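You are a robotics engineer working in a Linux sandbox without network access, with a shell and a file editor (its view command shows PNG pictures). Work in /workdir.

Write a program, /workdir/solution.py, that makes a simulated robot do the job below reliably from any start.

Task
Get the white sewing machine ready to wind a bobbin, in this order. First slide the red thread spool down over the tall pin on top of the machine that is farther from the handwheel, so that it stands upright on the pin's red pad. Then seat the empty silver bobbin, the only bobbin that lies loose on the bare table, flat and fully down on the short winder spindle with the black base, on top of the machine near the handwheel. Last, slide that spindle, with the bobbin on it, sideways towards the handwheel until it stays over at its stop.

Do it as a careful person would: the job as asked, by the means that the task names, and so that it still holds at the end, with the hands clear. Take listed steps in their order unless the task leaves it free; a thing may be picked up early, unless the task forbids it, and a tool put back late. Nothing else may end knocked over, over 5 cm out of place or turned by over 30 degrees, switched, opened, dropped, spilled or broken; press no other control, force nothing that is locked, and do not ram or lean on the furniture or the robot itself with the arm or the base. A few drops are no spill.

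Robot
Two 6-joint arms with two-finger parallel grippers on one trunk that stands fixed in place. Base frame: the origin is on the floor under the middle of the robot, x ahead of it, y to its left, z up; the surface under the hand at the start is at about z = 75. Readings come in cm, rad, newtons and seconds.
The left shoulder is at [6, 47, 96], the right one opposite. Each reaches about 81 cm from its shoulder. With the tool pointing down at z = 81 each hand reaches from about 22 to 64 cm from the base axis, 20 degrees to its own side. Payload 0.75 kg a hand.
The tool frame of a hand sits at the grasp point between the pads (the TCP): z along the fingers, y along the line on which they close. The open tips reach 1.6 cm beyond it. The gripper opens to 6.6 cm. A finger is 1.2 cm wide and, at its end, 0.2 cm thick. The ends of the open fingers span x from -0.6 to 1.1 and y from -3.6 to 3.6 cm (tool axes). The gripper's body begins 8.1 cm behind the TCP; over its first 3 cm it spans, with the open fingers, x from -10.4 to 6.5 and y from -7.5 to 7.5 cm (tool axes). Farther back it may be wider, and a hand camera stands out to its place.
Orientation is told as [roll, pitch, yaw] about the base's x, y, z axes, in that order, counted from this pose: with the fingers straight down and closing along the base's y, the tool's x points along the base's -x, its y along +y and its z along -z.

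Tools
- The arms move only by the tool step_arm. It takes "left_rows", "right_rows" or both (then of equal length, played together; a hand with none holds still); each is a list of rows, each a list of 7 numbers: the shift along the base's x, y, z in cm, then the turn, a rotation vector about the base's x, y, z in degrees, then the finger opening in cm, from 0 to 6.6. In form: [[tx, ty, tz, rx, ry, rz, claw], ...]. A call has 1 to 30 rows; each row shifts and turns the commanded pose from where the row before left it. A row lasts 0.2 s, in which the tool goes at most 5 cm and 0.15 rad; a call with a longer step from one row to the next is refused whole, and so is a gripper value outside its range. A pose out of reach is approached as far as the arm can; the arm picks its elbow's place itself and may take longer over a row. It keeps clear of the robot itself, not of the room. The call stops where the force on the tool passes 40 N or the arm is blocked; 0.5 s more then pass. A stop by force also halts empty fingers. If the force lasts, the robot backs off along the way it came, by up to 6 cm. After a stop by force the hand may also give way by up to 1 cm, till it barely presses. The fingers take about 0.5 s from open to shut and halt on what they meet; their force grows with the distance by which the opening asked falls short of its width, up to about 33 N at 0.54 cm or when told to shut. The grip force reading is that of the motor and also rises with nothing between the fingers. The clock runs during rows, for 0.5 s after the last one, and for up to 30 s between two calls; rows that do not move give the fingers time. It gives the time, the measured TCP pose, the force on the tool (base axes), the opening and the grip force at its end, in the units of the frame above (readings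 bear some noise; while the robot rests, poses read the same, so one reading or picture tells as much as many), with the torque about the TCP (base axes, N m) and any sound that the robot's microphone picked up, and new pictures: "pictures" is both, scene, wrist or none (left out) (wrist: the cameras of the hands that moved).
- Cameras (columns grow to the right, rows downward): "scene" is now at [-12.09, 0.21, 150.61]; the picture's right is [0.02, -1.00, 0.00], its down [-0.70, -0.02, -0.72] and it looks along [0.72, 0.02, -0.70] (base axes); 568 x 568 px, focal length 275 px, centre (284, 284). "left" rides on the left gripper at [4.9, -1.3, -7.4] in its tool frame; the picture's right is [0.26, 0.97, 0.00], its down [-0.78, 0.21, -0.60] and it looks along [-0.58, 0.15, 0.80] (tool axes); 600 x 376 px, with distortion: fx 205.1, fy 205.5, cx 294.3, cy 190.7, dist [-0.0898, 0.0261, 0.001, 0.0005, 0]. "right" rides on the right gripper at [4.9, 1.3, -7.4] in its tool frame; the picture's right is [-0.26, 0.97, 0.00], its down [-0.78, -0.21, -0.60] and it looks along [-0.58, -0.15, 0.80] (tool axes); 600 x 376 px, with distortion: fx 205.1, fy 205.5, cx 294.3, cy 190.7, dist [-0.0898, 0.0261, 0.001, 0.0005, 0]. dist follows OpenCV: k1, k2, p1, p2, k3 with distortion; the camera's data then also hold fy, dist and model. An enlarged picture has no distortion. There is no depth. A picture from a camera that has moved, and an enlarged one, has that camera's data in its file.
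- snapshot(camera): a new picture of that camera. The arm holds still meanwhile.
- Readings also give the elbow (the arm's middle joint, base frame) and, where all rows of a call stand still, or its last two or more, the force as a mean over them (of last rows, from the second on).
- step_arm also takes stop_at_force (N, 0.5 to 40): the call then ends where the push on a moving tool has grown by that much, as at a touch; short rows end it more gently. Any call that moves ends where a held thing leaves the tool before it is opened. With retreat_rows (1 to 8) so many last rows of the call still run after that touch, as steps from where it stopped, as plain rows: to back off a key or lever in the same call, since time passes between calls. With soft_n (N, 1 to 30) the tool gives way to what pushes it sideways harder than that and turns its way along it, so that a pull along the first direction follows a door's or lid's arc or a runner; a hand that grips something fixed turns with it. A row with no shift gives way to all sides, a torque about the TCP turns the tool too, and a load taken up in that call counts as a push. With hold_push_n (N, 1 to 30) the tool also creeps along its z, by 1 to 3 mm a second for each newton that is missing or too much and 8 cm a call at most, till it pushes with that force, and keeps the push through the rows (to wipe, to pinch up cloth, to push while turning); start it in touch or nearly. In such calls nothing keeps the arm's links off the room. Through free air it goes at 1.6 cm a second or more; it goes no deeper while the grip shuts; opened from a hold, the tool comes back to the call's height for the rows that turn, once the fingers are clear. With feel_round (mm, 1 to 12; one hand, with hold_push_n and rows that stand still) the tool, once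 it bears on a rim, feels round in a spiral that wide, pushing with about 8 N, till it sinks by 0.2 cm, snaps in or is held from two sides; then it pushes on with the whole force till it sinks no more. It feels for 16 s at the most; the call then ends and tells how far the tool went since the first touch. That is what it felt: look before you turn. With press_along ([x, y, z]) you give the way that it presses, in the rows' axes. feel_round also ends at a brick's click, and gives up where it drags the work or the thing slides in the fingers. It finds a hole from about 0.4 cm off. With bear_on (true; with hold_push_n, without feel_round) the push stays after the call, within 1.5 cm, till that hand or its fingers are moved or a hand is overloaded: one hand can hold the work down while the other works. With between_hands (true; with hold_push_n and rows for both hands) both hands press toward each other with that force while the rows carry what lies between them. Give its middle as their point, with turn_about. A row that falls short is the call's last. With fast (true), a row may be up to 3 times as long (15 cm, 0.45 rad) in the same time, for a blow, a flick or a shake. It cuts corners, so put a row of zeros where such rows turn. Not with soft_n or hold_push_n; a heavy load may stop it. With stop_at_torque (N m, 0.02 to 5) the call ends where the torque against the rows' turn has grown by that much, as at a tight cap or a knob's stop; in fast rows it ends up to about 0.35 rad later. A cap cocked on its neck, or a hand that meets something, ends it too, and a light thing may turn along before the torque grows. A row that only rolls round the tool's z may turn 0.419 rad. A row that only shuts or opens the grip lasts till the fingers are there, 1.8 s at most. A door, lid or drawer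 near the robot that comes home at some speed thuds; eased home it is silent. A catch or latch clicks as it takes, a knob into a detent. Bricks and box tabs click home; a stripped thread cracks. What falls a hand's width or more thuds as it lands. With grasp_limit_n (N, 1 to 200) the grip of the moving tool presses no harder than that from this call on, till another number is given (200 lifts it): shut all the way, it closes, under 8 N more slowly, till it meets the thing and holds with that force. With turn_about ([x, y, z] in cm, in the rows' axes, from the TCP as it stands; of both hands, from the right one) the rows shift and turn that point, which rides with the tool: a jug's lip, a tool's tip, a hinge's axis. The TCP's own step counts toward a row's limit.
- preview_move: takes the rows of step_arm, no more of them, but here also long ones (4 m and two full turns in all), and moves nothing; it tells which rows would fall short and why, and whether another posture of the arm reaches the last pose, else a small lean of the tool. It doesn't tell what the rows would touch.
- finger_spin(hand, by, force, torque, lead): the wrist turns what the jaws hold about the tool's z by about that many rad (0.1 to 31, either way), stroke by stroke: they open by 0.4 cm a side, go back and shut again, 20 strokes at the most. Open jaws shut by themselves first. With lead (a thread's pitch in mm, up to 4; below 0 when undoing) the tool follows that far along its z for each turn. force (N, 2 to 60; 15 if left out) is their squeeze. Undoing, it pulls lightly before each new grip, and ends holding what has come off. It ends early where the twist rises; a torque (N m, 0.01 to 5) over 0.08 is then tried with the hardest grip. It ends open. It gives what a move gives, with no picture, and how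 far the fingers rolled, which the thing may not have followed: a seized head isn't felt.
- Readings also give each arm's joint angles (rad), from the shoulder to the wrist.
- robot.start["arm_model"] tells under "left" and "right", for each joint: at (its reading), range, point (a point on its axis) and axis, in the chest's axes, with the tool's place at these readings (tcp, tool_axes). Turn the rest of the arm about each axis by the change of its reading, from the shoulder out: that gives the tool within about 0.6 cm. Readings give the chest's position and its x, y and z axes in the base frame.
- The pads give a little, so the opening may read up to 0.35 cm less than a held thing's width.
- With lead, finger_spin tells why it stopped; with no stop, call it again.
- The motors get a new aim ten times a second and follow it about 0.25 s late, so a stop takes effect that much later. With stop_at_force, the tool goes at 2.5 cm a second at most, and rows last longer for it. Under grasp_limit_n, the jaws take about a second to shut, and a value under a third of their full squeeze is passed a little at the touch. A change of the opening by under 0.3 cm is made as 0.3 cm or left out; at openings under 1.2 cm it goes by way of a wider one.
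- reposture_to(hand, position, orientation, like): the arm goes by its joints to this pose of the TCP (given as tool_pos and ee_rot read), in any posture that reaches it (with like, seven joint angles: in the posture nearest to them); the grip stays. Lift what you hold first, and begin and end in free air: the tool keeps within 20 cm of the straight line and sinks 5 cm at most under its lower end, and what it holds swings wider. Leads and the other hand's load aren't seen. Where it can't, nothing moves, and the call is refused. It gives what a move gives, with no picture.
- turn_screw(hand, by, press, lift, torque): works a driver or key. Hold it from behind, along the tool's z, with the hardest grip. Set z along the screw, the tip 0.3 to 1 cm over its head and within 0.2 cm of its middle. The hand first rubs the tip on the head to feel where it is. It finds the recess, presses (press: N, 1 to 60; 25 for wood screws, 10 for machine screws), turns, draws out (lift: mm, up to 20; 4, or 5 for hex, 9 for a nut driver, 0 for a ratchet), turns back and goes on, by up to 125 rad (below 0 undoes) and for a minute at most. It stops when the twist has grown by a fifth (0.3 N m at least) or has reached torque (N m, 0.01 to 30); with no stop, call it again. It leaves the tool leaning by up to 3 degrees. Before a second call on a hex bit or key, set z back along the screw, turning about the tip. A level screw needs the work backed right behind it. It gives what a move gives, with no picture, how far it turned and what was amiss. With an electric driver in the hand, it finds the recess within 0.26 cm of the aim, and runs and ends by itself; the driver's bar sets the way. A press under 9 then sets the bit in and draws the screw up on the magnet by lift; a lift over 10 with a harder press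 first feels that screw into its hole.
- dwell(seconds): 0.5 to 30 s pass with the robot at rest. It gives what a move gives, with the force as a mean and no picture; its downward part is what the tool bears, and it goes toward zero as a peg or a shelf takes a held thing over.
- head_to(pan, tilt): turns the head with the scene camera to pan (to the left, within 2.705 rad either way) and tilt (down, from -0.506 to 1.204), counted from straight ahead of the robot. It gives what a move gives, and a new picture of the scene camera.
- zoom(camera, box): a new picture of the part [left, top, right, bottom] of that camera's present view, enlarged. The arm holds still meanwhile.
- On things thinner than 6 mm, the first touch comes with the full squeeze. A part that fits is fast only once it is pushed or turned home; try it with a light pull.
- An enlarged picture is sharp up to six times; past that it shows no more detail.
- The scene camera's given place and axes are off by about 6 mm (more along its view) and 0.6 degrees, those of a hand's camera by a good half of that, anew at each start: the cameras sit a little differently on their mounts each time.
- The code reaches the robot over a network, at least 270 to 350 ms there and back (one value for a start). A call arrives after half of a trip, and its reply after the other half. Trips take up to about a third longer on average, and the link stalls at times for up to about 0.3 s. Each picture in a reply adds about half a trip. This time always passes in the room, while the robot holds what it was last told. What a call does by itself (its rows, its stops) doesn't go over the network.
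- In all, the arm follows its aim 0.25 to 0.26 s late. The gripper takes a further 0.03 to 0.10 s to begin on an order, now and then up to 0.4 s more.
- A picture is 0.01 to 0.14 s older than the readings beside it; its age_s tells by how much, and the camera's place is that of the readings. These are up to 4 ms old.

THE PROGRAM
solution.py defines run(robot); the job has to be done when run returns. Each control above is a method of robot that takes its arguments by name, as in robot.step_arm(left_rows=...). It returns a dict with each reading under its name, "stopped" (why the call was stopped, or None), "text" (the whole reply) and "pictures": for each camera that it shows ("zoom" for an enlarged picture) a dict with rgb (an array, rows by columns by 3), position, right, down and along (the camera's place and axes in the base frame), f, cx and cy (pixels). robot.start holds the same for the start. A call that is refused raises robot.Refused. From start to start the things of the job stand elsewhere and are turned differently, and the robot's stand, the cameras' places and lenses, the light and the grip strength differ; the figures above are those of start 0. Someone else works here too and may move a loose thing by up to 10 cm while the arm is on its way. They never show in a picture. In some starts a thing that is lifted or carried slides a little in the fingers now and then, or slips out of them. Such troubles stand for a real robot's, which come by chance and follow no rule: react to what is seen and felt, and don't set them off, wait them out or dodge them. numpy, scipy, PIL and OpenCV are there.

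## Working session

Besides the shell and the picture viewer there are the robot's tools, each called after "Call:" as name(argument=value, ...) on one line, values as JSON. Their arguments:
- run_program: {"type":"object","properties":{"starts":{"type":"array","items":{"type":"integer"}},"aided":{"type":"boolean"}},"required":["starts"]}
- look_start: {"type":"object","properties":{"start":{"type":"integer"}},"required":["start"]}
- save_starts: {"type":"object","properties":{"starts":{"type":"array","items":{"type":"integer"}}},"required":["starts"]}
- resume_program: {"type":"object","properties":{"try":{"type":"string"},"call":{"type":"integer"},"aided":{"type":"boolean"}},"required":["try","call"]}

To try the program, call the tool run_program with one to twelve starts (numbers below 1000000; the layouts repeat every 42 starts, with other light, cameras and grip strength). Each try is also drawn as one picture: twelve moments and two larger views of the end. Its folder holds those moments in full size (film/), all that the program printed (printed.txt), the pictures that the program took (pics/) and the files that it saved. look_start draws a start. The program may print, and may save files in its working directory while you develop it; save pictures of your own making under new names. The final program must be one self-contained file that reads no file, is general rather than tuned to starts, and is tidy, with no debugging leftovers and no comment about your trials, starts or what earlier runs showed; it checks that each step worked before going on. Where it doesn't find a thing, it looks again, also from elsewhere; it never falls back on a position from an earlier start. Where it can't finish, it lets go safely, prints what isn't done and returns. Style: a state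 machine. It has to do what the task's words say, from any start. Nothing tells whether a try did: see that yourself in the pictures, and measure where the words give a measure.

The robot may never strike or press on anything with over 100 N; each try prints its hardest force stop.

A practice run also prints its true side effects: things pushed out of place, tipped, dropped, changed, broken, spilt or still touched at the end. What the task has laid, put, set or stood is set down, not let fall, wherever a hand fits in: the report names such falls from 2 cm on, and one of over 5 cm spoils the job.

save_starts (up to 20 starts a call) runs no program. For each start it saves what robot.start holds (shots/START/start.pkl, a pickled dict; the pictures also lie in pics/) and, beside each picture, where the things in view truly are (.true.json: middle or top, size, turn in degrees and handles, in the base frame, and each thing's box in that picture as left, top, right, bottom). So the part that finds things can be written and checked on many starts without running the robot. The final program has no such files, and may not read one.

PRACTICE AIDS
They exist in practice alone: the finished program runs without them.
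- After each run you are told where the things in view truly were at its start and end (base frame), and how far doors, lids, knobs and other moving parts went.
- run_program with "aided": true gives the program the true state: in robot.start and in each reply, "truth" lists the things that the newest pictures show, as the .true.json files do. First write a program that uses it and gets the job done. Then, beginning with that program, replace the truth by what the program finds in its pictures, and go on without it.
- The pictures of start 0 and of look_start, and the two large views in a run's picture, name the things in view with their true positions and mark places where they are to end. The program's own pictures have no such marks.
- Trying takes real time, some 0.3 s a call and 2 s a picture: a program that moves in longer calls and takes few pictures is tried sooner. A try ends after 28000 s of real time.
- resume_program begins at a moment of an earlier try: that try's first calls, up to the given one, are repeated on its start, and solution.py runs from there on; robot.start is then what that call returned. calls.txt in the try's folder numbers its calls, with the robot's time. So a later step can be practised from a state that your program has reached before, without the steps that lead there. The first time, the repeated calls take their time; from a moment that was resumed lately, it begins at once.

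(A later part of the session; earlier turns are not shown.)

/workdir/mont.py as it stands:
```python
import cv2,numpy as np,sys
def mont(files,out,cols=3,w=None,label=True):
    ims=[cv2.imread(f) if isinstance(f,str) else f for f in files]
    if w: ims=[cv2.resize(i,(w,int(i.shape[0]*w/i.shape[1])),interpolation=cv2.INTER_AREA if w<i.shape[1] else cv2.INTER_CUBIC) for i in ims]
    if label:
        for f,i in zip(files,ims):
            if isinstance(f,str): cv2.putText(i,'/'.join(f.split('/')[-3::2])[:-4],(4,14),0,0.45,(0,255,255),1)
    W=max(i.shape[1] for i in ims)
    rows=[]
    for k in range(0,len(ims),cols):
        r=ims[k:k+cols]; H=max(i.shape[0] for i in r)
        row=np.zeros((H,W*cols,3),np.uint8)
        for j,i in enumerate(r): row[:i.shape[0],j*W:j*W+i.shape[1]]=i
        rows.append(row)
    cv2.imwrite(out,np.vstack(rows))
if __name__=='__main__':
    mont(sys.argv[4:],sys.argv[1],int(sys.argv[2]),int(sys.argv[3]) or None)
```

View /workdir/runs/039_start489/film.png

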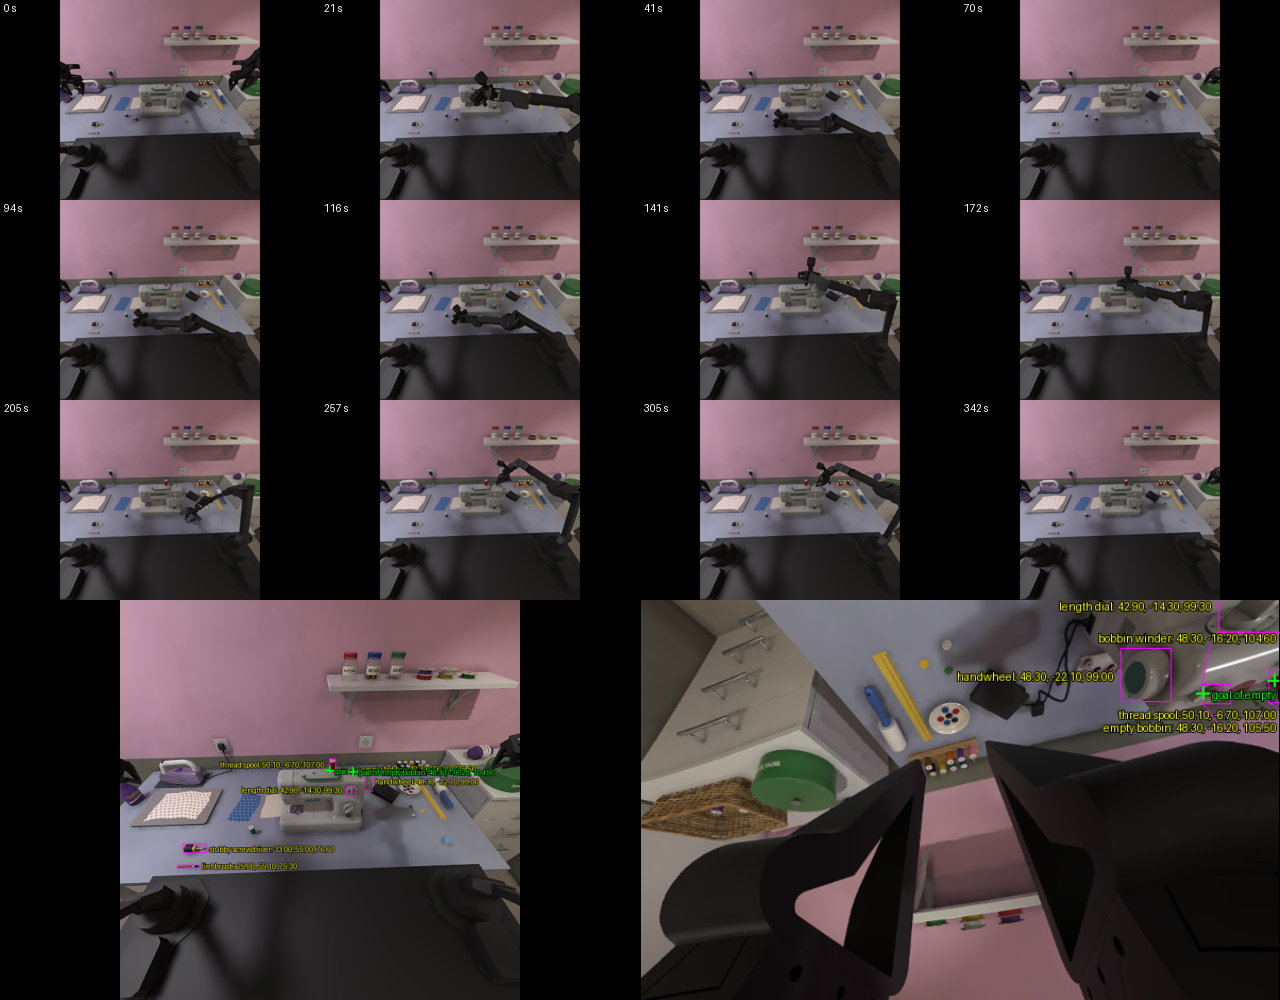

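Call:
run_program(starts=[498,499,500,501,502,503,504,505,506,507,508,509])

```text
start 498: the program ran to its end; ended at 328 s after 165 calls; force stops 0; side effects: none; picture: runs/040_start498/film.png
truly, at the start (base frame, cm): thread spool middle [20.7, 31.5, 77.4], turned 114.0 degrees; left spool pin top [45.1, 8.2, 104.6], turned -90.0 degrees; empty bobbin middle [33.4, -13.2, 75.6], turned 44.0 degrees; winder bobbin seat top [43.3, -0.4, 104.9], turned -90.0 degrees; tension dial middle [40.3, 26.4, 99.0], turned to 60.0 degrees (shut 0.0, open 160.0); take-up lever middle [39.6, 23.9, 98.6], slid to -0.0 (shut -5.0, open 3.0); carrying handle middle [39.6, 12.5, 105.0], turned to -0.0 degrees (shut 0.0, open 90.0); thread spool middle [36.0, 46.0, 77.4], turned -90.0 degrees; tailors chalk middle [28.3, -45.0, 75.3], turned -90.0 degrees; hemmer foot middle [41.5, 23.9, 83.3], turned -98.0 degrees; extension table middle [42.0, 24.5, 79.9], turned -90.0 degrees; button middle [46.5, -41.5, 75.2], turned -60.0 degrees; button middle [44.0, -35.5, 75.2], turned -30.0 degrees
truly, at the end (base frame, cm): thread spool middle [45.1, 8.2, 107.0], turned -131.0 degrees; left spool pin top [45.1, 8.2, 104.6], turned -90.0 degrees; empty bobbin middle [43.3, -1.2, 105.5], turned -30.0 degrees; winder bobbin seat top [43.3, -1.2, 104.9], turned -90.0 degrees; bobbin winder middle [43.3, -1.2, 104.6], slid to 0.8 (shut 0.0, open 0.8); tension dial middle [40.3, 26.4, 99.0], turned to 60.0 degrees (shut 0.0, open 160.0); take-up lever middle [39.6, 23.9, 98.6], slid to -0.01 (shut -5.0, open 3.0); carrying handle middle [39.6, 12.5, 105.0], turned to -0.0 degrees (shut 0.0, open 90.0); thread spool middle [36.0, 46.0, 77.4], turned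 -90.0 degrees
truly, parts that move: tension dial turns from 0 (shut) to 160 (open) degrees: 60 at the start, 60 to 60 on the way, 60 at the end; take-up lever slides from -50 (shut) to 30 (open) mm: -0 at the start, -0.1 to -0 on the way, -0.1 at the end; carrying handle turns from 0 (shut) to 90 (open) degrees: -0 at the start, -0 to -0 on the way, -0 at the end; bobbin winder slides from 0 (shut) to 8 (open) mm: 0 at the start, 0 to 8 on the way, 8 at the end; needle bar slides from -17 (shut) to 17 (open) mm: 6.3 at the start, 6.3 to 6.3 on the way, 6.3 at the end; presser bar slides from -2 (shut) to 11 (open) mm: 6.4 at the start, 6.4 to 6.4 on the way, 6.4 at the end; feed dogs slides from -4 (shut) to 4 (open) mm: -0 at the start, -0 to -0 on the way, -0 at the end; needle threader lever slides from 0 (shut) to 22 (open) mm: -0 at the start, -0 to -0 on the way, -0 at the end
The machine is ready to wind a bobbin.

start 499: the program ran to its end; ended at 272 s after 151 calls; force stops 0; side effects: none; picture: runs/040_start499/film.png
truly, at the start (base frame, cm): thread spool middle [30.0, 20.9, 77.4], turned 86.0 degrees; left spool pin top [50.1, -6.8, 104.6], turned -90.0 degrees; empty bobbin middle [35.4, -27.3, 75.6], turned -127.0 degrees; winder bobbin seat top [48.3, -15.4, 104.9], turned -90.0 degrees; handwheel middle [48.3, -22.1, 99.0], turned to -0.0 degrees (shut 0.0, open 360.0); length dial middle [42.9, -14.3, 99.3], turned to 110.0 degrees (shut 0.0, open 220.0); stubby screwdriver middle [33.0, 55.0, 76.6], turned -90.0 degrees; lint brush middle [25.0, 55.1, 75.3], turned -90.0 degrees; tension dial middle [45.3, 11.4, 99.0], turned to 60.0 degrees (shut 0.0, open 160.0); tailors chalk middle [33.3, -60.0, 75.3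], turned -90.0 degrees; thread spool middle [41.0, 31.0, 77.4], turned -90.0 degrees; pattern dial middle [41.7, -14.3, 90.0], turned to 0.0 degrees (shut 0.0, open 280.0); take-up lever middle [44.6, 8.9, 98.6], slid to -0.0 (shut -5.0, open 3.0)
truly, at the end (base frame, cm): thread spool middle [50.1, -6.8, 107.0], turned -9.0 degrees; left spool pin top [50.1, -6.8, 104.6], turned -90.0 degrees; empty bobbin middle [48.3, -16.2, 105.5], turned 173.0 degrees; winder bobbin seat top [48.3, -16.2, 104.9], turned -90.0 degrees; bobbin winder middle [48.3, -16.2, 104.6], slid to 0.8 (shut 0.0, open 0.8); handwheel middle [48.3, -22.1, 99.0], turned to -0.6 degrees (shut 0.0, open 360.0); winder spindle middle [48.3, -16.2, 105.3], turned to 3.2 degrees (shut 0.0, open 360.0); stubby screwdriver middle [33.0, 55.0, 76.6], turned -90.0 degrees; length dial middle [42.9, -14.3, 99.3], turned to 110.0 degrees (shut 0.0, open 220.0)
truly, parts that move: handwheel turns from 0 (shut) to 360 (open) degrees: -0 at the start, -0.6 to -0 on the way, -0.6 at the end; length dial turns from 0 (shut) to 220 (open) degrees: 110 at the start, 110 to 110 on the way, 110 at the end; tension dial turns from 0 (shut) to 160 (open) degrees: 60 at the start, 60 to 60 on the way, 60 at the end; pattern dial turns from 0 (shut) to 280 (open) degrees: 0 at the start, 0 to 0 on the way, 0 at the end; take-up lever slides from -50 (shut) to 30 (open) mm: -0 at the start, -0.1 to -0 on the way, -0.1 at the end; bobbin winder slides from 0 (shut) to 8 (open) mm: 0 at the start, 0 to 8 on the way, 8 at the end; winder spindle turns from 0 (shut) to 360 (open) degrees: -0 at the start, -0 to 14.5 on the way, 3.2 at the end; carrying handle turns from 0 (shut) to 90 (open) degrees: -0 at the start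, -0 to -0 on the way, -0 at the end
The machine is ready to wind a bobbin.

start 500: the program ran to its end; ended at 305 s after 160 calls; force stops 0; side effects: none; picture: runs/040_start500/film.png
truly, at the start (base frame, cm): thread spool middle [47.5, 38.9, 77.4], turned -20.0 degrees; left spool pin top [50.1, 3.2, 104.6], turned -90.0 degrees; empty bobbin middle [38.6, -22.8, 75.6], turned -31.0 degrees; winder bobbin seat top [48.3, -5.4, 104.9], turned -90.0 degrees; tension dial middle [45.3, 21.4, 99.0], turned to 60.0 degrees (shut 0.0, open 160.0); thread spool middle [41.0, 41.0, 77.4], turned -90.0 degrees; tailors chalk middle [33.3, -50.0, 75.3], turned -90.0 degrees; handwheel middle [48.3, -12.1, 99.0], turned to -0.0 degrees (shut 0.0, open 360.0); carrying handle middle [44.6, 7.5, 105.0], turned to -0.0 degrees (shut 0.0, open 90.0); stubby screwdriver middle [33.0, 65.0, 76.6], turned -90.0 degrees; lint brush middle [25.0, 65.1, 75.3], turned -90.0 degrees
truly, at the end (base frame, cm): thread spool middle [50.1, 3.1, 107.0], turned 61.0 degrees; left spool pin top [50.1, 3.2, 104.6], turned -90.0 degrees; empty bobbin middle [48.3, -6.2, 105.5], turned -112.0 degrees; winder bobbin seat top [48.3, -6.2, 104.9], turned -90.0 degrees; bobbin winder middle [48.3, -6.2, 104.6], slid to 0.8 (shut 0.0, open 0.8); tension dial middle [45.3, 21.4, 99.0], turned to 60.0 degrees (shut 0.0, open 160.0)
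truly, parts that move: tension dial turns from 0 (shut) to 160 (open) degrees: 60 at the start, 60 to 60 on the way, 60 at the end; handwheel turns from 0 (shut) to 360 (open) degrees: -0 at the start, -0.6 to -0 on the way, -0.6 at the end; carrying handle turns from 0 (shut) to 90 (open) degrees: -0 at the start, -0 to -0 on the way, -0 at the end; bobbin winder slides from 0 (shut) to 8 (open) mm: 0 at the start, 0 to 8 on the way, 8 at the end; take-up lever slides from -50 (shut) to 30 (open) mm: -0 at the start, -0.1 to -0 on the way, -0.1 at the end; presser bar slides from -2 (shut) to 11 (open) mm: 6.4 at the start, 6.4 to 6.4 on the way, 6.4 at the end; needle bar slides from -17 (shut) to 17 (open) mm: 6.3 at the start, 6.3 to 6.3 on the way, 6.3 at the end; feed dogs slides from -4 (shut) to 4 (open) mm: -0 at the start, -0 to -0 on the way, -0 at the end
The machine is ready to wind a bobbin.

start 501: the program ran to its end; ended at 382 s after 190 calls; force stops 0; side effects: none; picture: runs/040_start501/film.png
truly, at the start (base frame, cm): thread spool middle [36.0, 35.8, 77.4], turned -72.0 degrees; left spool pin top [60.1, 13.2, 104.6], turned -90.0 degrees; empty bobbin middle [51.9, -10.6, 75.6], turned -90.0 degrees; winder bobbin seat top [58.3, 4.6, 104.9], turned -90.0 degrees; carrying handle middle [54.6, 17.5, 105.0], turned to -0.0 degrees (shut 0.0, open 90.0); tailors chalk middle [43.3, -40.0, 75.3], turned -90.0 degrees; thread spool middle [51.0, 51.0, 77.4], turned -90.0 degrees
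truly, at the end (base frame, cm): thread spool middle [60.1, 13.2, 107.0], turned -169.0 degrees; left spool pin top [60.1, 13.2, 104.6], turned -90.0 degrees; empty bobbin middle [58.3, 3.8, 105.5], turned -134.0 degrees; winder bobbin seat top [58.3, 3.8, 104.9], turned -90.0 degrees; bobbin winder middle [58.3, 3.8, 104.6], slid to 0.8 (shut 0.0, open 0.8); carrying handle middle [54.6, 17.5, 105.0], turned to -0.0 degrees (shut 0.0, open 90.0)
truly, parts that move: carrying handle turns from 0 (shut) to 90 (open) degrees: -0 at the start, -0 to -0 on the way, -0 at the end; tension dial turns from 0 (shut) to 160 (open) degrees: 60 at the start, 60 to 60 on the way, 60 at the end; bobbin winder slides from 0 (shut) to 8 (open) mm: 0 at the start, 0 to 8 on the way, 8 at the end; feed dogs slides from -4 (shut) to 4 (open) mm: -0 at the start, -0 to -0 on the way, -0 at the end; pattern dial turns from 0 (shut) to 280 (open) degrees: 0 at the start, 0 to 0 on the way, 0 at the end; reverse lever slides from 0 (shut) to 11 (open) mm: -0 at the start, -0 to -0 on the way, -0 at the end; length dial turns from 0 (shut) to 220 (open) degrees: 110 at the start, 110 to 110 on the way, 110 at the end; power switch turns from -12 (shut) to 12 (open) degrees: -12 at the start, -12 to -12 on the way, -12 at the end
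The machine is ready to wind a bobbin.

start 502: the program ran to its end; ended at 295 s after 154 calls; force stops 0; side effects: none; picture: runs/040_start502/film.png
truly, at the start (base frame, cm): thread spool middle [25.1, 42.4, 77.4], turned 71.0 degrees; left spool pin top [45.1, 8.2, 104.6], turned -90.0 degrees; empty bobbin middle [34.1, -14.0, 75.6], turned -180.0 degrees; winder bobbin seat top [43.3, -0.4, 104.9], turned -90.0 degrees; tension dial middle [40.3, 26.4, 99.0], turned to 60.0 degrees (shut 0.0, open 160.0); take-up lever middle [39.6, 23.9, 98.6], slid to -0.0 (shut -5.0, open 3.0); carrying handle middle [39.6, 12.5, 105.0], turned to -0.0 degrees (shut 0.0, open 90.0); thread spool middle [36.0, 46.0, 77.4], turned -90.0 degrees; tailors chalk middle [28.3, -45.0, 75.3], turned -90.0 degrees; hemmer foot middle [41.5, 23.9, 83.3], turned -98.0 degrees; extension table middle [42.0, 24.5, 79.9], turned -90.0 degrees; button middle [46.5, -41.5, 75.2], turned -60.0 degrees; button middle [44.0, -35.5, 75.2], turned -30.0 degrees
truly, at the end (base frame, cm): thread spool middle [45.2, 8.2, 107.0], turned 150.0 degrees; left spool pin top [45.1, 8.2, 104.6], turned -90.0 degrees; empty bobbin middle [43.3, -1.2, 105.5], turned 113.0 degrees; winder bobbin seat top [43.3, -1.2, 104.9], turned -90.0 degrees; bobbin winder middle [43.3, -1.2, 104.6], slid to 0.8 (shut 0.0, open 0.8); tension dial middle [40.3, 26.4, 99.0], turned to 60.0 degrees (shut 0.0, open 160.0); take-up lever middle [39.6, 23.9, 98.6], slid to -0.01 (shut -5.0, open 3.0); carrying handle middle [39.6, 12.5, 105.0], turned to -0.0 degrees (shut 0.0, open 90.0); thread spool middle [36.0, 46.0, 77.4], turned -90.0 degrees; tailors chalk middle [28.3, -45.0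, 75.3], turned -90.0 degrees
truly, parts that move: tension dial turns from 0 (shut) to 160 (open) degrees: 60 at the start, 60 to 60 on the way, 60 at the end; take-up lever slides from -50 (shut) to 30 (open) mm: -0 at the start, -0.1 to -0 on the way, -0.1 at the end; carrying handle turns from 0 (shut) to 90 (open) degrees: -0 at the start, -0 to -0 on the way, -0 at the end; bobbin winder slides from 0 (shut) to 8 (open) mm: 0 at the start, 0 to 8 on the way, 8 at the end; needle bar slides from -17 (shut) to 17 (open) mm: 6.3 at the start, 6.3 to 6.3 on the way, 6.3 at the end; presser bar slides from -2 (shut) to 11 (open) mm: 6.4 at the start, 6.4 to 6.4 on the way, 6.4 at the end; length dial turns from 0 (shut) to 220 (open) degrees: 110 at the start, 110 to 110 on the way, 110 at the end; handwheel turns from 0 (shut) to 360 (open) degrees: -0 at the start, -0.6 to -0 on the way, -0.6 at the end
The machine is ready to wind a bobbin.

start 503: the program ran to its end; ended at 311 s after 159 calls; force stops 0; side effects: none; picture: runs/040_start503/film.png
truly, at the start (base frame, cm): thread spool middle [37.5, 23.8, 77.4], turned 88.0 degrees; left spool pin top [50.1, -6.8, 104.6], turned -90.0 degrees; empty bobbin middle [32.1, -32.7, 75.6], turned 79.0 degrees; winder bobbin seat top [48.3, -15.4, 104.9], turned -90.0 degrees; handwheel middle [48.3, -22.1, 99.0], turned to -0.0 degrees (shut 0.0, open 360.0); length dial middle [42.9, -14.3, 99.3], turned to 110.0 degrees (shut 0.0, open 220.0); stubby screwdriver middle [33.0, 55.0, 76.6], turned -90.0 degrees; lint brush middle [25.0, 55.1, 75.3], turned -90.0 degrees; tension dial middle [45.3, 11.4, 99.0], turned to 60.0 degrees (shut 0.0, open 160.0); tailors chalk middle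 [33.3, -60.0, 75.3], turned -90.0 degrees; thread spool middle [41.0, 31.0, 77.4], turned -90.0 degrees; pattern dial middle [41.7, -14.3, 90.0], turned to 0.0 degrees (shut 0.0, open 280.0)
truly, at the end (base frame, cm): thread spool middle [50.1, -6.9, 107.0], turned 2.0 degrees; left spool pin top [50.1, -6.8, 104.6], turned -90.0 degrees; empty bobbin middle [48.3, -16.2, 105.5], turned 15.0 degrees; winder bobbin seat top [48.3, -16.2, 104.9], turned -90.0 degrees; bobbin winder middle [48.3, -16.2, 104.6], slid to 0.8 (shut 0.0, open 0.8); handwheel middle [48.3, -22.1, 99.0], turned to -0.6 degrees (shut 0.0, open 360.0); winder spindle middle [48.3, -16.2, 105.3], turned to 0.7 degrees (shut 0.0, open 360.0); stubby screwdriver middle [33.0, 55.0, 76.6], turned -90.0 degrees; length dial middle [42.9, -14.3, 99.3], turned to 110.0 degrees (shut 0.0, open 220.0); lint brush middle [25.0, 55.1, 75.3], turned -90.0 degrees
truly, parts that move: handwheel turns from 0 (shut) to 360 (open) degrees: -0 at the start, -0.6 to -0 on the way, -0.6 at the end; length dial turns from 0 (shut) to 220 (open) degrees: 110 at the start, 110 to 110 on the way, 110 at the end; tension dial turns from 0 (shut) to 160 (open) degrees: 60 at the start, 60 to 60 on the way, 60 at the end; pattern dial turns from 0 (shut) to 280 (open) degrees: 0 at the start, 0 to 0 on the way, 0 at the end; bobbin winder slides from 0 (shut) to 8 (open) mm: 0 at the start, 0 to 8 on the way, 8 at the end; winder spindle turns from 0 (shut) to 360 (open) degrees: -0 at the start, -0.6 to 6.2 on the way, 0.7 at the end; needle bar slides from -17 (shut) to 17 (open) mm: 6.3 at the start, 6.3 to 6.3 on the way, 6.3 at the end; presser bar slides from -2 (shut) to 11 (open) mm: 6.4 at the start, 6.4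 to 6.4 on the way, 6.4 at the end
grasp: the bobbin isn't where it was
The machine is ready to wind a bobbin.

start 504: the program ran to its end; ended at 310 s after 162 calls; force stops 0; side effects: none; picture: runs/040_start504/film.png
truly, at the start (base frame, cm): thread spool middle [31.1, 18.2, 77.4], turned 136.0 degrees; left spool pin top [45.1, -1.8, 104.6], turned -90.0 degrees; empty bobbin middle [27.2, -23.7, 75.6], turned 99.0 degrees; winder bobbin seat top [43.3, -10.4, 104.9], turned -90.0 degrees; tension dial middle [40.3, 16.4, 99.0], turned to 60.0 degrees (shut 0.0, open 160.0); handwheel middle [43.3, -17.1, 99.0], turned to -0.0 degrees (shut 0.0, open 360.0); thread spool middle [36.0, 36.0, 77.4], turned -90.0 degrees; tailors chalk middle [28.3, -55.0, 75.3], turned -90.0 degrees; length dial middle [37.9, -9.3, 99.3], turned to 110.0 degrees (shut 0.0, open 220.0); stubby screwdriver middle [28.0, 60.0, 76.6], turned -90.0 degrees; button middle [44.0, -45.5, 75.2], turned -30.0 degrees; lint brush middle [20.0, 60.1, 75.3], turned -90.0 degrees; button middle [46.5, -51.5, 75.2], turned -60.0 degrees
truly, at the end (base frame, cm): thread spool middle [45.0, -1.8, 107.0], turned 60.0 degrees; left spool pin top [45.1, -1.8, 104.6], turned -90.0 degrees; empty bobbin middle [43.3, -11.2, 105.5], turned 56.0 degrees; winder bobbin seat top [43.3, -11.2, 104.9], turned -90.0 degrees; bobbin winder middle [43.3, -11.2, 104.6], slid to 0.8 (shut 0.0, open 0.8); tension dial middle [40.3, 16.4, 99.0], turned to 60.0 degrees (shut 0.0, open 160.0); handwheel middle [43.3, -17.1, 99.0], turned to -0.8 degrees (shut 0.0, open 360.0); stubby screwdriver middle [28.0, 60.0, 76.6], turned -90.0 degrees
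truly, parts that move: tension dial turns from 0 (shut) to 160 (open) degrees: 60 at the start, 60 to 60 on the way, 60 at the end; handwheel turns from 0 (shut) to 360 (open) degrees: -0 at the start, -0.8 to -0 on the way, -0.8 at the end; length dial turns from 0 (shut) to 220 (open) degrees: 110 at the start, 110 to 110 on the way, 110 at the end; bobbin winder slides from 0 (shut) to 8 (open) mm: 0 at the start, 0 to 8 on the way, 8 at the end; needle bar slides from -17 (shut) to 17 (open) mm: 6.3 at the start, 6.3 to 6.3 on the way, 6.3 at the end; presser bar slides from -2 (shut) to 11 (open) mm: 6.4 at the start, 6.4 to 6.4 on the way, 6.4 at the end; feed dogs slides from -4 (shut) to 4 (open) mm: -0 at the start, -0 to -0 on the way, -0 at the end; carrying handle turns from 0 (shut) to 90 (open) degrees: -0 at the start, -0 to -0 on the way, -0 at the end
The machine is ready to wind a bobbin.

start 505: the program ran to its end; ended at 296 s after 158 calls; force stops 0; side effects: none; picture: runs/040_start505/film.png
truly, at the start (base frame, cm): thread spool middle [34.6, 30.3, 77.4], turned 69.0 degrees; left spool pin top [45.1, -1.8, 104.6], turned -90.0 degrees; empty bobbin middle [25.7, -22.4, 75.6], turned -79.0 degrees; winder bobbin seat top [43.3, -10.4, 104.9], turned -90.0 degrees; tension dial middle [40.3, 16.4, 99.0], turned to 60.0 degrees (shut 0.0, open 160.0); handwheel middle [43.3, -17.1, 99.0], turned to -0.0 degrees (shut 0.0, open 360.0); take-up lever middle [39.6, 13.9, 98.6], slid to -0.0 (shut -5.0, open 3.0); thread spool middle [36.0, 36.0, 77.4], turned -90.0 degrees; tailors chalk middle [28.3, -55.0, 75.3], turned -90.0 degrees; stubby screwdriver middle [28.0, 60.0, 76.6], turned -90.0 degrees; length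 dial middle [37.9, -9.3, 99.3], turned to 110.0 degrees (shut 0.0, open 220.0); button middle [44.0, -45.5, 75.2], turned -30.0 degrees; lint brush middle [20.0, 60.1, 75.3], turned -90.0 degrees; button middle [46.5, -51.5, 75.2], turned -60.0 degrees
truly, at the end (base frame, cm): thread spool middle [45.0, -1.7, 107.0], turned 20.0 degrees; left spool pin top [45.1, -1.8, 104.6], turned -90.0 degrees; empty bobbin middle [43.3, -11.2, 105.5], turned -157.0 degrees; winder bobbin seat top [43.3, -11.2, 104.9], turned -90.0 degrees; bobbin winder middle [43.3, -11.2, 104.6], slid to 0.8 (shut 0.0, open 0.8); tension dial middle [40.3, 16.4, 99.0], turned to 60.0 degrees (shut 0.0, open 160.0); handwheel middle [43.3, -17.1, 99.0], turned to -0.6 degrees (shut 0.0, open 360.0); take-up lever middle [39.6, 13.9, 98.6], slid to -0.01 (shut -5.0, open 3.0); stubby screwdriver middle [28.0, 60.0, 76.6], turned -90.0 degrees; tailors chalk middle [28.3, -55.0, 75.3], turned -90.0 degrees
truly, parts that move: tension dial turns from 0 (shut) to 160 (open) degrees: 60 at the start, 60 to 60 on the way, 60 at the end; handwheel turns from 0 (shut) to 360 (open) degrees: -0 at the start, -0.6 to -0 on the way, -0.6 at the end; take-up lever slides from -50 (shut) to 30 (open) mm: -0 at the start, -0.1 to -0 on the way, -0.1 at the end; length dial turns from 0 (shut) to 220 (open) degrees: 110 at the start, 110 to 110 on the way, 110 at the end; bobbin winder slides from 0 (shut) to 8 (open) mm: 0 at the start, 0 to 8 on the way, 8 at the end; needle bar slides from -17 (shut) to 17 (open) mm: 6.3 at the start, 6.3 to 6.3 on the way, 6.3 at the end; presser bar slides from -2 (shut) to 11 (open) mm: 6.4 at the start, 6.4 to 6.4 on the way, 6.4 at the end; feed dogs slides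 from -4 (shut) to 4 (open) mm: -0 at the start, -0 to -0 on the way, -0 at the end
thread: the bobbin has shifted in the hand
The machine is ready to wind a bobbin.

start 506: the program ran to its end; ended at 335 s after 167 calls; force stops 0; side effects: none; picture: runs/040_start506/film.png
truly, at the start (base frame, cm): thread spool middle [33.9, 42.1, 77.4], turned -85.0 degrees; left spool pin top [45.1, 8.2, 104.6], turned -90.0 degrees; empty bobbin middle [32.2, -15.2, 75.6], turned -66.0 degrees; winder bobbin seat top [43.3, -0.4, 104.9], turned -90.0 degrees; tension dial middle [40.3, 26.4, 99.0], turned to 60.0 degrees (shut 0.0, open 160.0); take-up lever middle [39.6, 23.9, 98.6], slid to -0.0 (shut -5.0, open 3.0); carrying handle middle [39.6, 12.5, 105.0], turned to -0.0 degrees (shut 0.0, open 90.0); thread spool middle [36.0, 46.0, 77.4], turned -90.0 degrees; tailors chalk middle [28.3, -45.0, 75.3], turned -90.0 degrees; hemmer foot middle [41.5, 23.9, 83.3], turned -98.0 degrees; extension table middle [42.0, 24.5, 79.9], turned -90.0 degrees; button middle [46.5, -41.5, 75.2], turned -60.0 degrees; button middle [44.0, -35.5, 75.2], turned -30.0 degrees
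truly, at the end (base frame, cm): thread spool middle [45.0, 8.2, 107.0], turned -30.0 degrees; left spool pin top [45.1, 8.2, 104.6], turned -90.0 degrees; empty bobbin middle [43.3, -1.2, 105.5], turned -141.0 degrees; winder bobbin seat top [43.3, -1.2, 104.9], turned -90.0 degrees; bobbin winder middle [43.3, -1.2, 104.6], slid to 0.8 (shut 0.0, open 0.8); tension dial middle [40.3, 26.4, 99.0], turned to 60.0 degrees (shut 0.0, open 160.0); take-up lever middle [39.6, 23.9, 98.6], slid to -0.02 (shut -5.0, open 3.0); carrying handle middle [39.6, 12.5, 105.0], turned to -0.0 degrees (shut 0.0, open 90.0); thread spool middle [35.8, 46.1, 77.4], turned -91.0 degrees; tailors chalk middle [28.3, -45.0, 75.3], turned -90.0 degrees
truly, parts that move: tension dial turns from 0 (shut) to 160 (open) degrees: 60 at the start, 60 to 60 on the way, 60 at the end; take-up lever slides from -50 (shut) to 30 (open) mm: -0 at the start, -0.2 to -0 on the way, -0.2 at the end; carrying handle turns from 0 (shut) to 90 (open) degrees: -0 at the start, -0 to -0 on the way, -0 at the end; bobbin winder slides from 0 (shut) to 8 (open) mm: 0 at the start, 0 to 8 on the way, 8 at the end; needle bar slides from -17 (shut) to 17 (open) mm: 6.3 at the start, 6.3 to 6.3 on the way, 6.3 at the end; feed dogs slides from -4 (shut) to 4 (open) mm: -0 at the start, -0 to -0 on the way, -0 at the end; presser bar slides from -2 (shut) to 11 (open) mm: 6.4 at the start, 6.4 to 6.4 on the way, 6.4 at the end; length dial turns from 0 (shut) to 220 (open) degrees: 110 at the start, 110 to 110 on the way, 110 at the end
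grasp: the red spool isn't where it was
The machine is ready to wind a bobbin.

start 507: the program ran to its end; ended at 295 s after 160 calls; force stops 0; side effects: none; picture: runs/040_start507/film.png
truly, at the start (base frame, cm): thread spool middle [36.2, 31.3, 77.4], turned -125.0 degrees; left spool pin top [45.1, -1.8, 104.6], turned -90.0 degrees; empty bobbin middle [38.6, -26.0, 75.6], turned -45.0 degrees; winder bobbin seat top [43.3, -10.4, 104.9], turned -90.0 degrees; tension dial middle [40.3, 16.4, 99.0], turned to 60.0 degrees (shut 0.0, open 160.0); handwheel middle [43.3, -17.1, 99.0], turned to -0.0 degrees (shut 0.0, open 360.0); thread spool middle [36.0, 36.0, 77.4], turned -90.0 degrees; tailors chalk middle [28.3, -55.0, 75.3], turned -90.0 degrees; stubby screwdriver middle [28.0, 60.0, 76.6], turned -90.0 degrees; length dial middle [37.9, -9.3, 99.3], turned to 110.0 degrees (shut 0.0, open 220.0); button middle [44.0, -45.5, 75.2], turned -30.0 degrees; lint brush middle [20.0, 60.1, 75.3], turned -90.0 degrees; button middle [46.5, -51.5, 75.2], turned -60.0 degrees
truly, at the end (base frame, cm): thread spool middle [45.0, -1.9, 107.0], turned -170.0 degrees; left spool pin top [45.1, -1.8, 104.6], turned -90.0 degrees; empty bobbin middle [43.3, -11.2, 105.5], turned -106.0 degrees; winder bobbin seat top [43.3, -11.2, 104.9], turned -90.0 degrees; bobbin winder middle [43.3, -11.2, 104.6], slid to 0.8 (shut 0.0, open 0.8); handwheel middle [43.3, -17.1, 99.0], turned to -0.7 degrees (shut 0.0, open 360.0); tension dial middle [40.3, 16.4, 99.0], turned to 60.0 degrees (shut 0.0, open 160.0); tailors chalk middle [28.3, -55.0, 75.3], turned -90.0 degrees; stubby screwdriver middle [28.0, 60.0, 76.6], turned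 -90.0 degrees
truly, parts that move: tension dial turns from 0 (shut) to 160 (open) degrees: 60 at the start, 60 to 60 on the way, 60 at the end; handwheel turns from 0 (shut) to 360 (open) degrees: -0 at the start, -0.7 to -0 on the way, -0.7 at the end; length dial turns from 0 (shut) to 220 (open) degrees: 110 at the start, 110 to 110 on the way, 110 at the end; bobbin winder slides from 0 (shut) to 8 (open) mm: 0 at the start, 0 to 8 on the way, 8 at the end; needle bar slides from -17 (shut) to 17 (open) mm: 6.3 at the start, 6.3 to 6.3 on the way, 6.3 at the end; presser bar slides from -2 (shut) to 11 (open) mm: 6.4 at the start, 6.4 to 6.4 on the way, 6.4 at the end; feed dogs slides from -4 (shut) to 4 (open) mm: -0 at the start, -0 to -0 on the way, -0 at the end; carrying handle turns from 0 (shut) to 90 (open) degrees: -0 at the start, -0 to -0 on the way, -0 at the end
The machine is ready to wind a bobbin.

start 508: the program ran to its end; ended at 342 s after 176 calls; force stops 0; side effects: none; picture: runs/040_start508/film.png
truly, at the start (base frame, cm): thread spool middle [26.1, 17.0, 77.4], turned 125.0 degrees; left spool pin top [50.1, -6.8, 104.6], turned -90.0 degrees; empty bobbin middle [35.2, -31.7, 75.6], turned 134.0 degrees; winder bobbin seat top [48.3, -15.4, 104.9], turned -90.0 degrees; handwheel middle [48.3, -22.1, 99.0], turned to -0.0 degrees (shut 0.0, open 360.0); length dial middle [42.9, -14.3, 99.3], turned to 110.0 degrees (shut 0.0, open 220.0); stubby screwdriver middle [33.0, 55.0, 76.6], turned -90.0 degrees; lint brush middle [25.0, 55.1, 75.3], turned -90.0 degrees; tension dial middle [45.3, 11.4, 99.0], turned to 60.0 degrees (shut 0.0, open 160.0); tailors chalk middle [33.3, -60.0, 75.3],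 turned -90.0 degrees; thread spool middle [41.0, 31.0, 77.4], turned -90.0 degrees; pattern dial middle [41.7, -14.3, 90.0], turned to 0.0 degrees (shut 0.0, open 280.0); button middle [49.0, -50.5, 75.2], turned -30.0 degrees
truly, at the end (base frame, cm): thread spool middle [50.1, -6.9, 107.0], turned 31.0 degrees; left spool pin top [50.1, -6.8, 104.6], turned -90.0 degrees; empty bobbin middle [48.3, -16.2, 105.5], turned -129.0 degrees; winder bobbin seat top [48.3, -16.2, 104.9], turned -90.0 degrees; bobbin winder middle [48.3, -16.2, 104.6], slid to 0.8 (shut 0.0, open 0.8); handwheel middle [48.3, -22.1, 99.0], turned to -0.7 degrees (shut 0.0, open 360.0); winder spindle middle [48.3, -16.2, 105.3], turned to 1.6 degrees (shut 0.0, open 360.0); stubby screwdriver middle [33.0, 55.0, 76.6], turned -90.0 degrees; length dial middle [42.9, -14.3, 99.3], turned to 110.0 degrees (shut 0.0, open 220.0)
truly, parts that move: handwheel turns from 0 (shut) to 360 (open) degrees: -0 at the start, -0.7 to -0 on the way, -0.7 at the end; length dial turns from 0 (shut) to 220 (open) degrees: 110 at the start, 110 to 110 on the way, 110 at the end; tension dial turns from 0 (shut) to 160 (open) degrees: 60 at the start, 60 to 60 on the way, 60 at the end; pattern dial turns from 0 (shut) to 280 (open) degrees: 0 at the start, 0 to 0 on the way, 0 at the end; bobbin winder slides from 0 (shut) to 8 (open) mm: 0 at the start, 0 to 8 on the way, 8 at the end; winder spindle turns from 0 (shut) to 360 (open) degrees: -0 at the start, -1.3 to 5.8 on the way, 1.6 at the end; carrying handle turns from 0 (shut) to 90 (open) degrees: -0 at the start, -0 to -0 on the way, -0 at the end; needle bar slides from -17 (shut) to 17 (open) mm: 6.3 at the start, 6.1 to 6.3 on the way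, 6.1 at the end
grasp: the bobbin isn't where it was
carry: the bobbin has shifted in the hand
The machine is ready to wind a bobbin.

start 509: the program ran to its end; ended at 428 s after 229 calls; force stops 0; side effects: none; picture: runs/040_start509/film.png
truly, at the start (base frame, cm): thread spool middle [30.3, 35.2, 77.4], turned 2.0 degrees; left spool pin top [50.1, 3.2, 104.6], turned -90.0 degrees; empty bobbin middle [33.0, -18.5, 75.6], turned 102.0 degrees; winder bobbin seat top [48.3, -5.4, 104.9], turned -90.0 degrees; tension dial middle [45.3, 21.4, 99.0], turned to 60.0 degrees (shut 0.0, open 160.0); thread spool middle [41.0, 41.0, 77.4], turned -90.0 degrees; tailors chalk middle [33.3, -50.0, 75.3], turned -90.0 degrees; handwheel middle [48.3, -12.1, 99.0], turned to -0.0 degrees (shut 0.0, open 360.0); carrying handle middle [44.6, 7.5, 105.0], turned to -0.0 degrees (shut 0.0, open 90.0); stubby screwdriver middle [33.0, 65.0, 76.6], turned -90.0 degrees; lint brush middle [25.0, 65.1, 75.3], turned -90.0 degrees
truly, at the end (base frame, cm): thread spool middle [50.1, 3.2, 107.0], turned -115.0 degrees; left spool pin top [50.1, 3.2, 104.6], turned -90.0 degrees; empty bobbin middle [48.3, -6.2, 105.5], turned 14.0 degrees; winder bobbin seat top [48.3, -6.2, 104.9], turned -90.0 degrees; bobbin winder middle [48.3, -6.2, 104.6], slid to 0.8 (shut 0.0, open 0.8); tension dial middle [45.3, 21.4, 99.0], turned to 60.0 degrees (shut 0.0, open 160.0); tailors chalk middle [33.3, -50.0, 75.3], turned -90.0 degrees
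truly, parts that move: tension dial turns from 0 (shut) to 160 (open) degrees: 60 at the start, 60 to 60 on the way, 60 at the end; handwheel turns from 0 (shut) to 360 (open) degrees: -0 at the start, -0.8 to -0 on the way, -0.8 at the end; carrying handle turns from 0 (shut) to 90 (open) degrees: -0 at the start, -0 to -0 on the way, -0 at the end; bobbin winder slides from 0 (shut) to 8 (open) mm: 0 at the start, 0 to 8 on the way, 8 at the end; needle bar slides from -17 (shut) to 17 (open) mm: 6.3 at the start, 6.3 to 6.3 on the way, 6.3 at the end; feed dogs slides from -4 (shut) to 4 (open) mm: -0 at the start, -0 to -0 on the way, -0 at the end; presser bar slides from -2 (shut) to 11 (open) mm: 6.4 at the start, 6.4 to 6.4 on the way, 6.4 at the end; pattern dial turns from 0 (shut) to 280 (open) degrees: 0 at the start, 0 to 0 on the way, 0 at the end
lower: the red spool has shifted in the hand
carry: the red spool has shifted in the hand
The machine is ready to wind a bobbin.
```

```bash
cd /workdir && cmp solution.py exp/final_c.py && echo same
python3 mont.py view/a.png 4 350 $(ls runs/040_start506/pics/*zoom.png | sed -n 5,20p)
python3 mont.py view/b.png 6 230 $(ls runs/040_start509/pics/*zoom.png | sed -n 17,58p)
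```

```text
same
```

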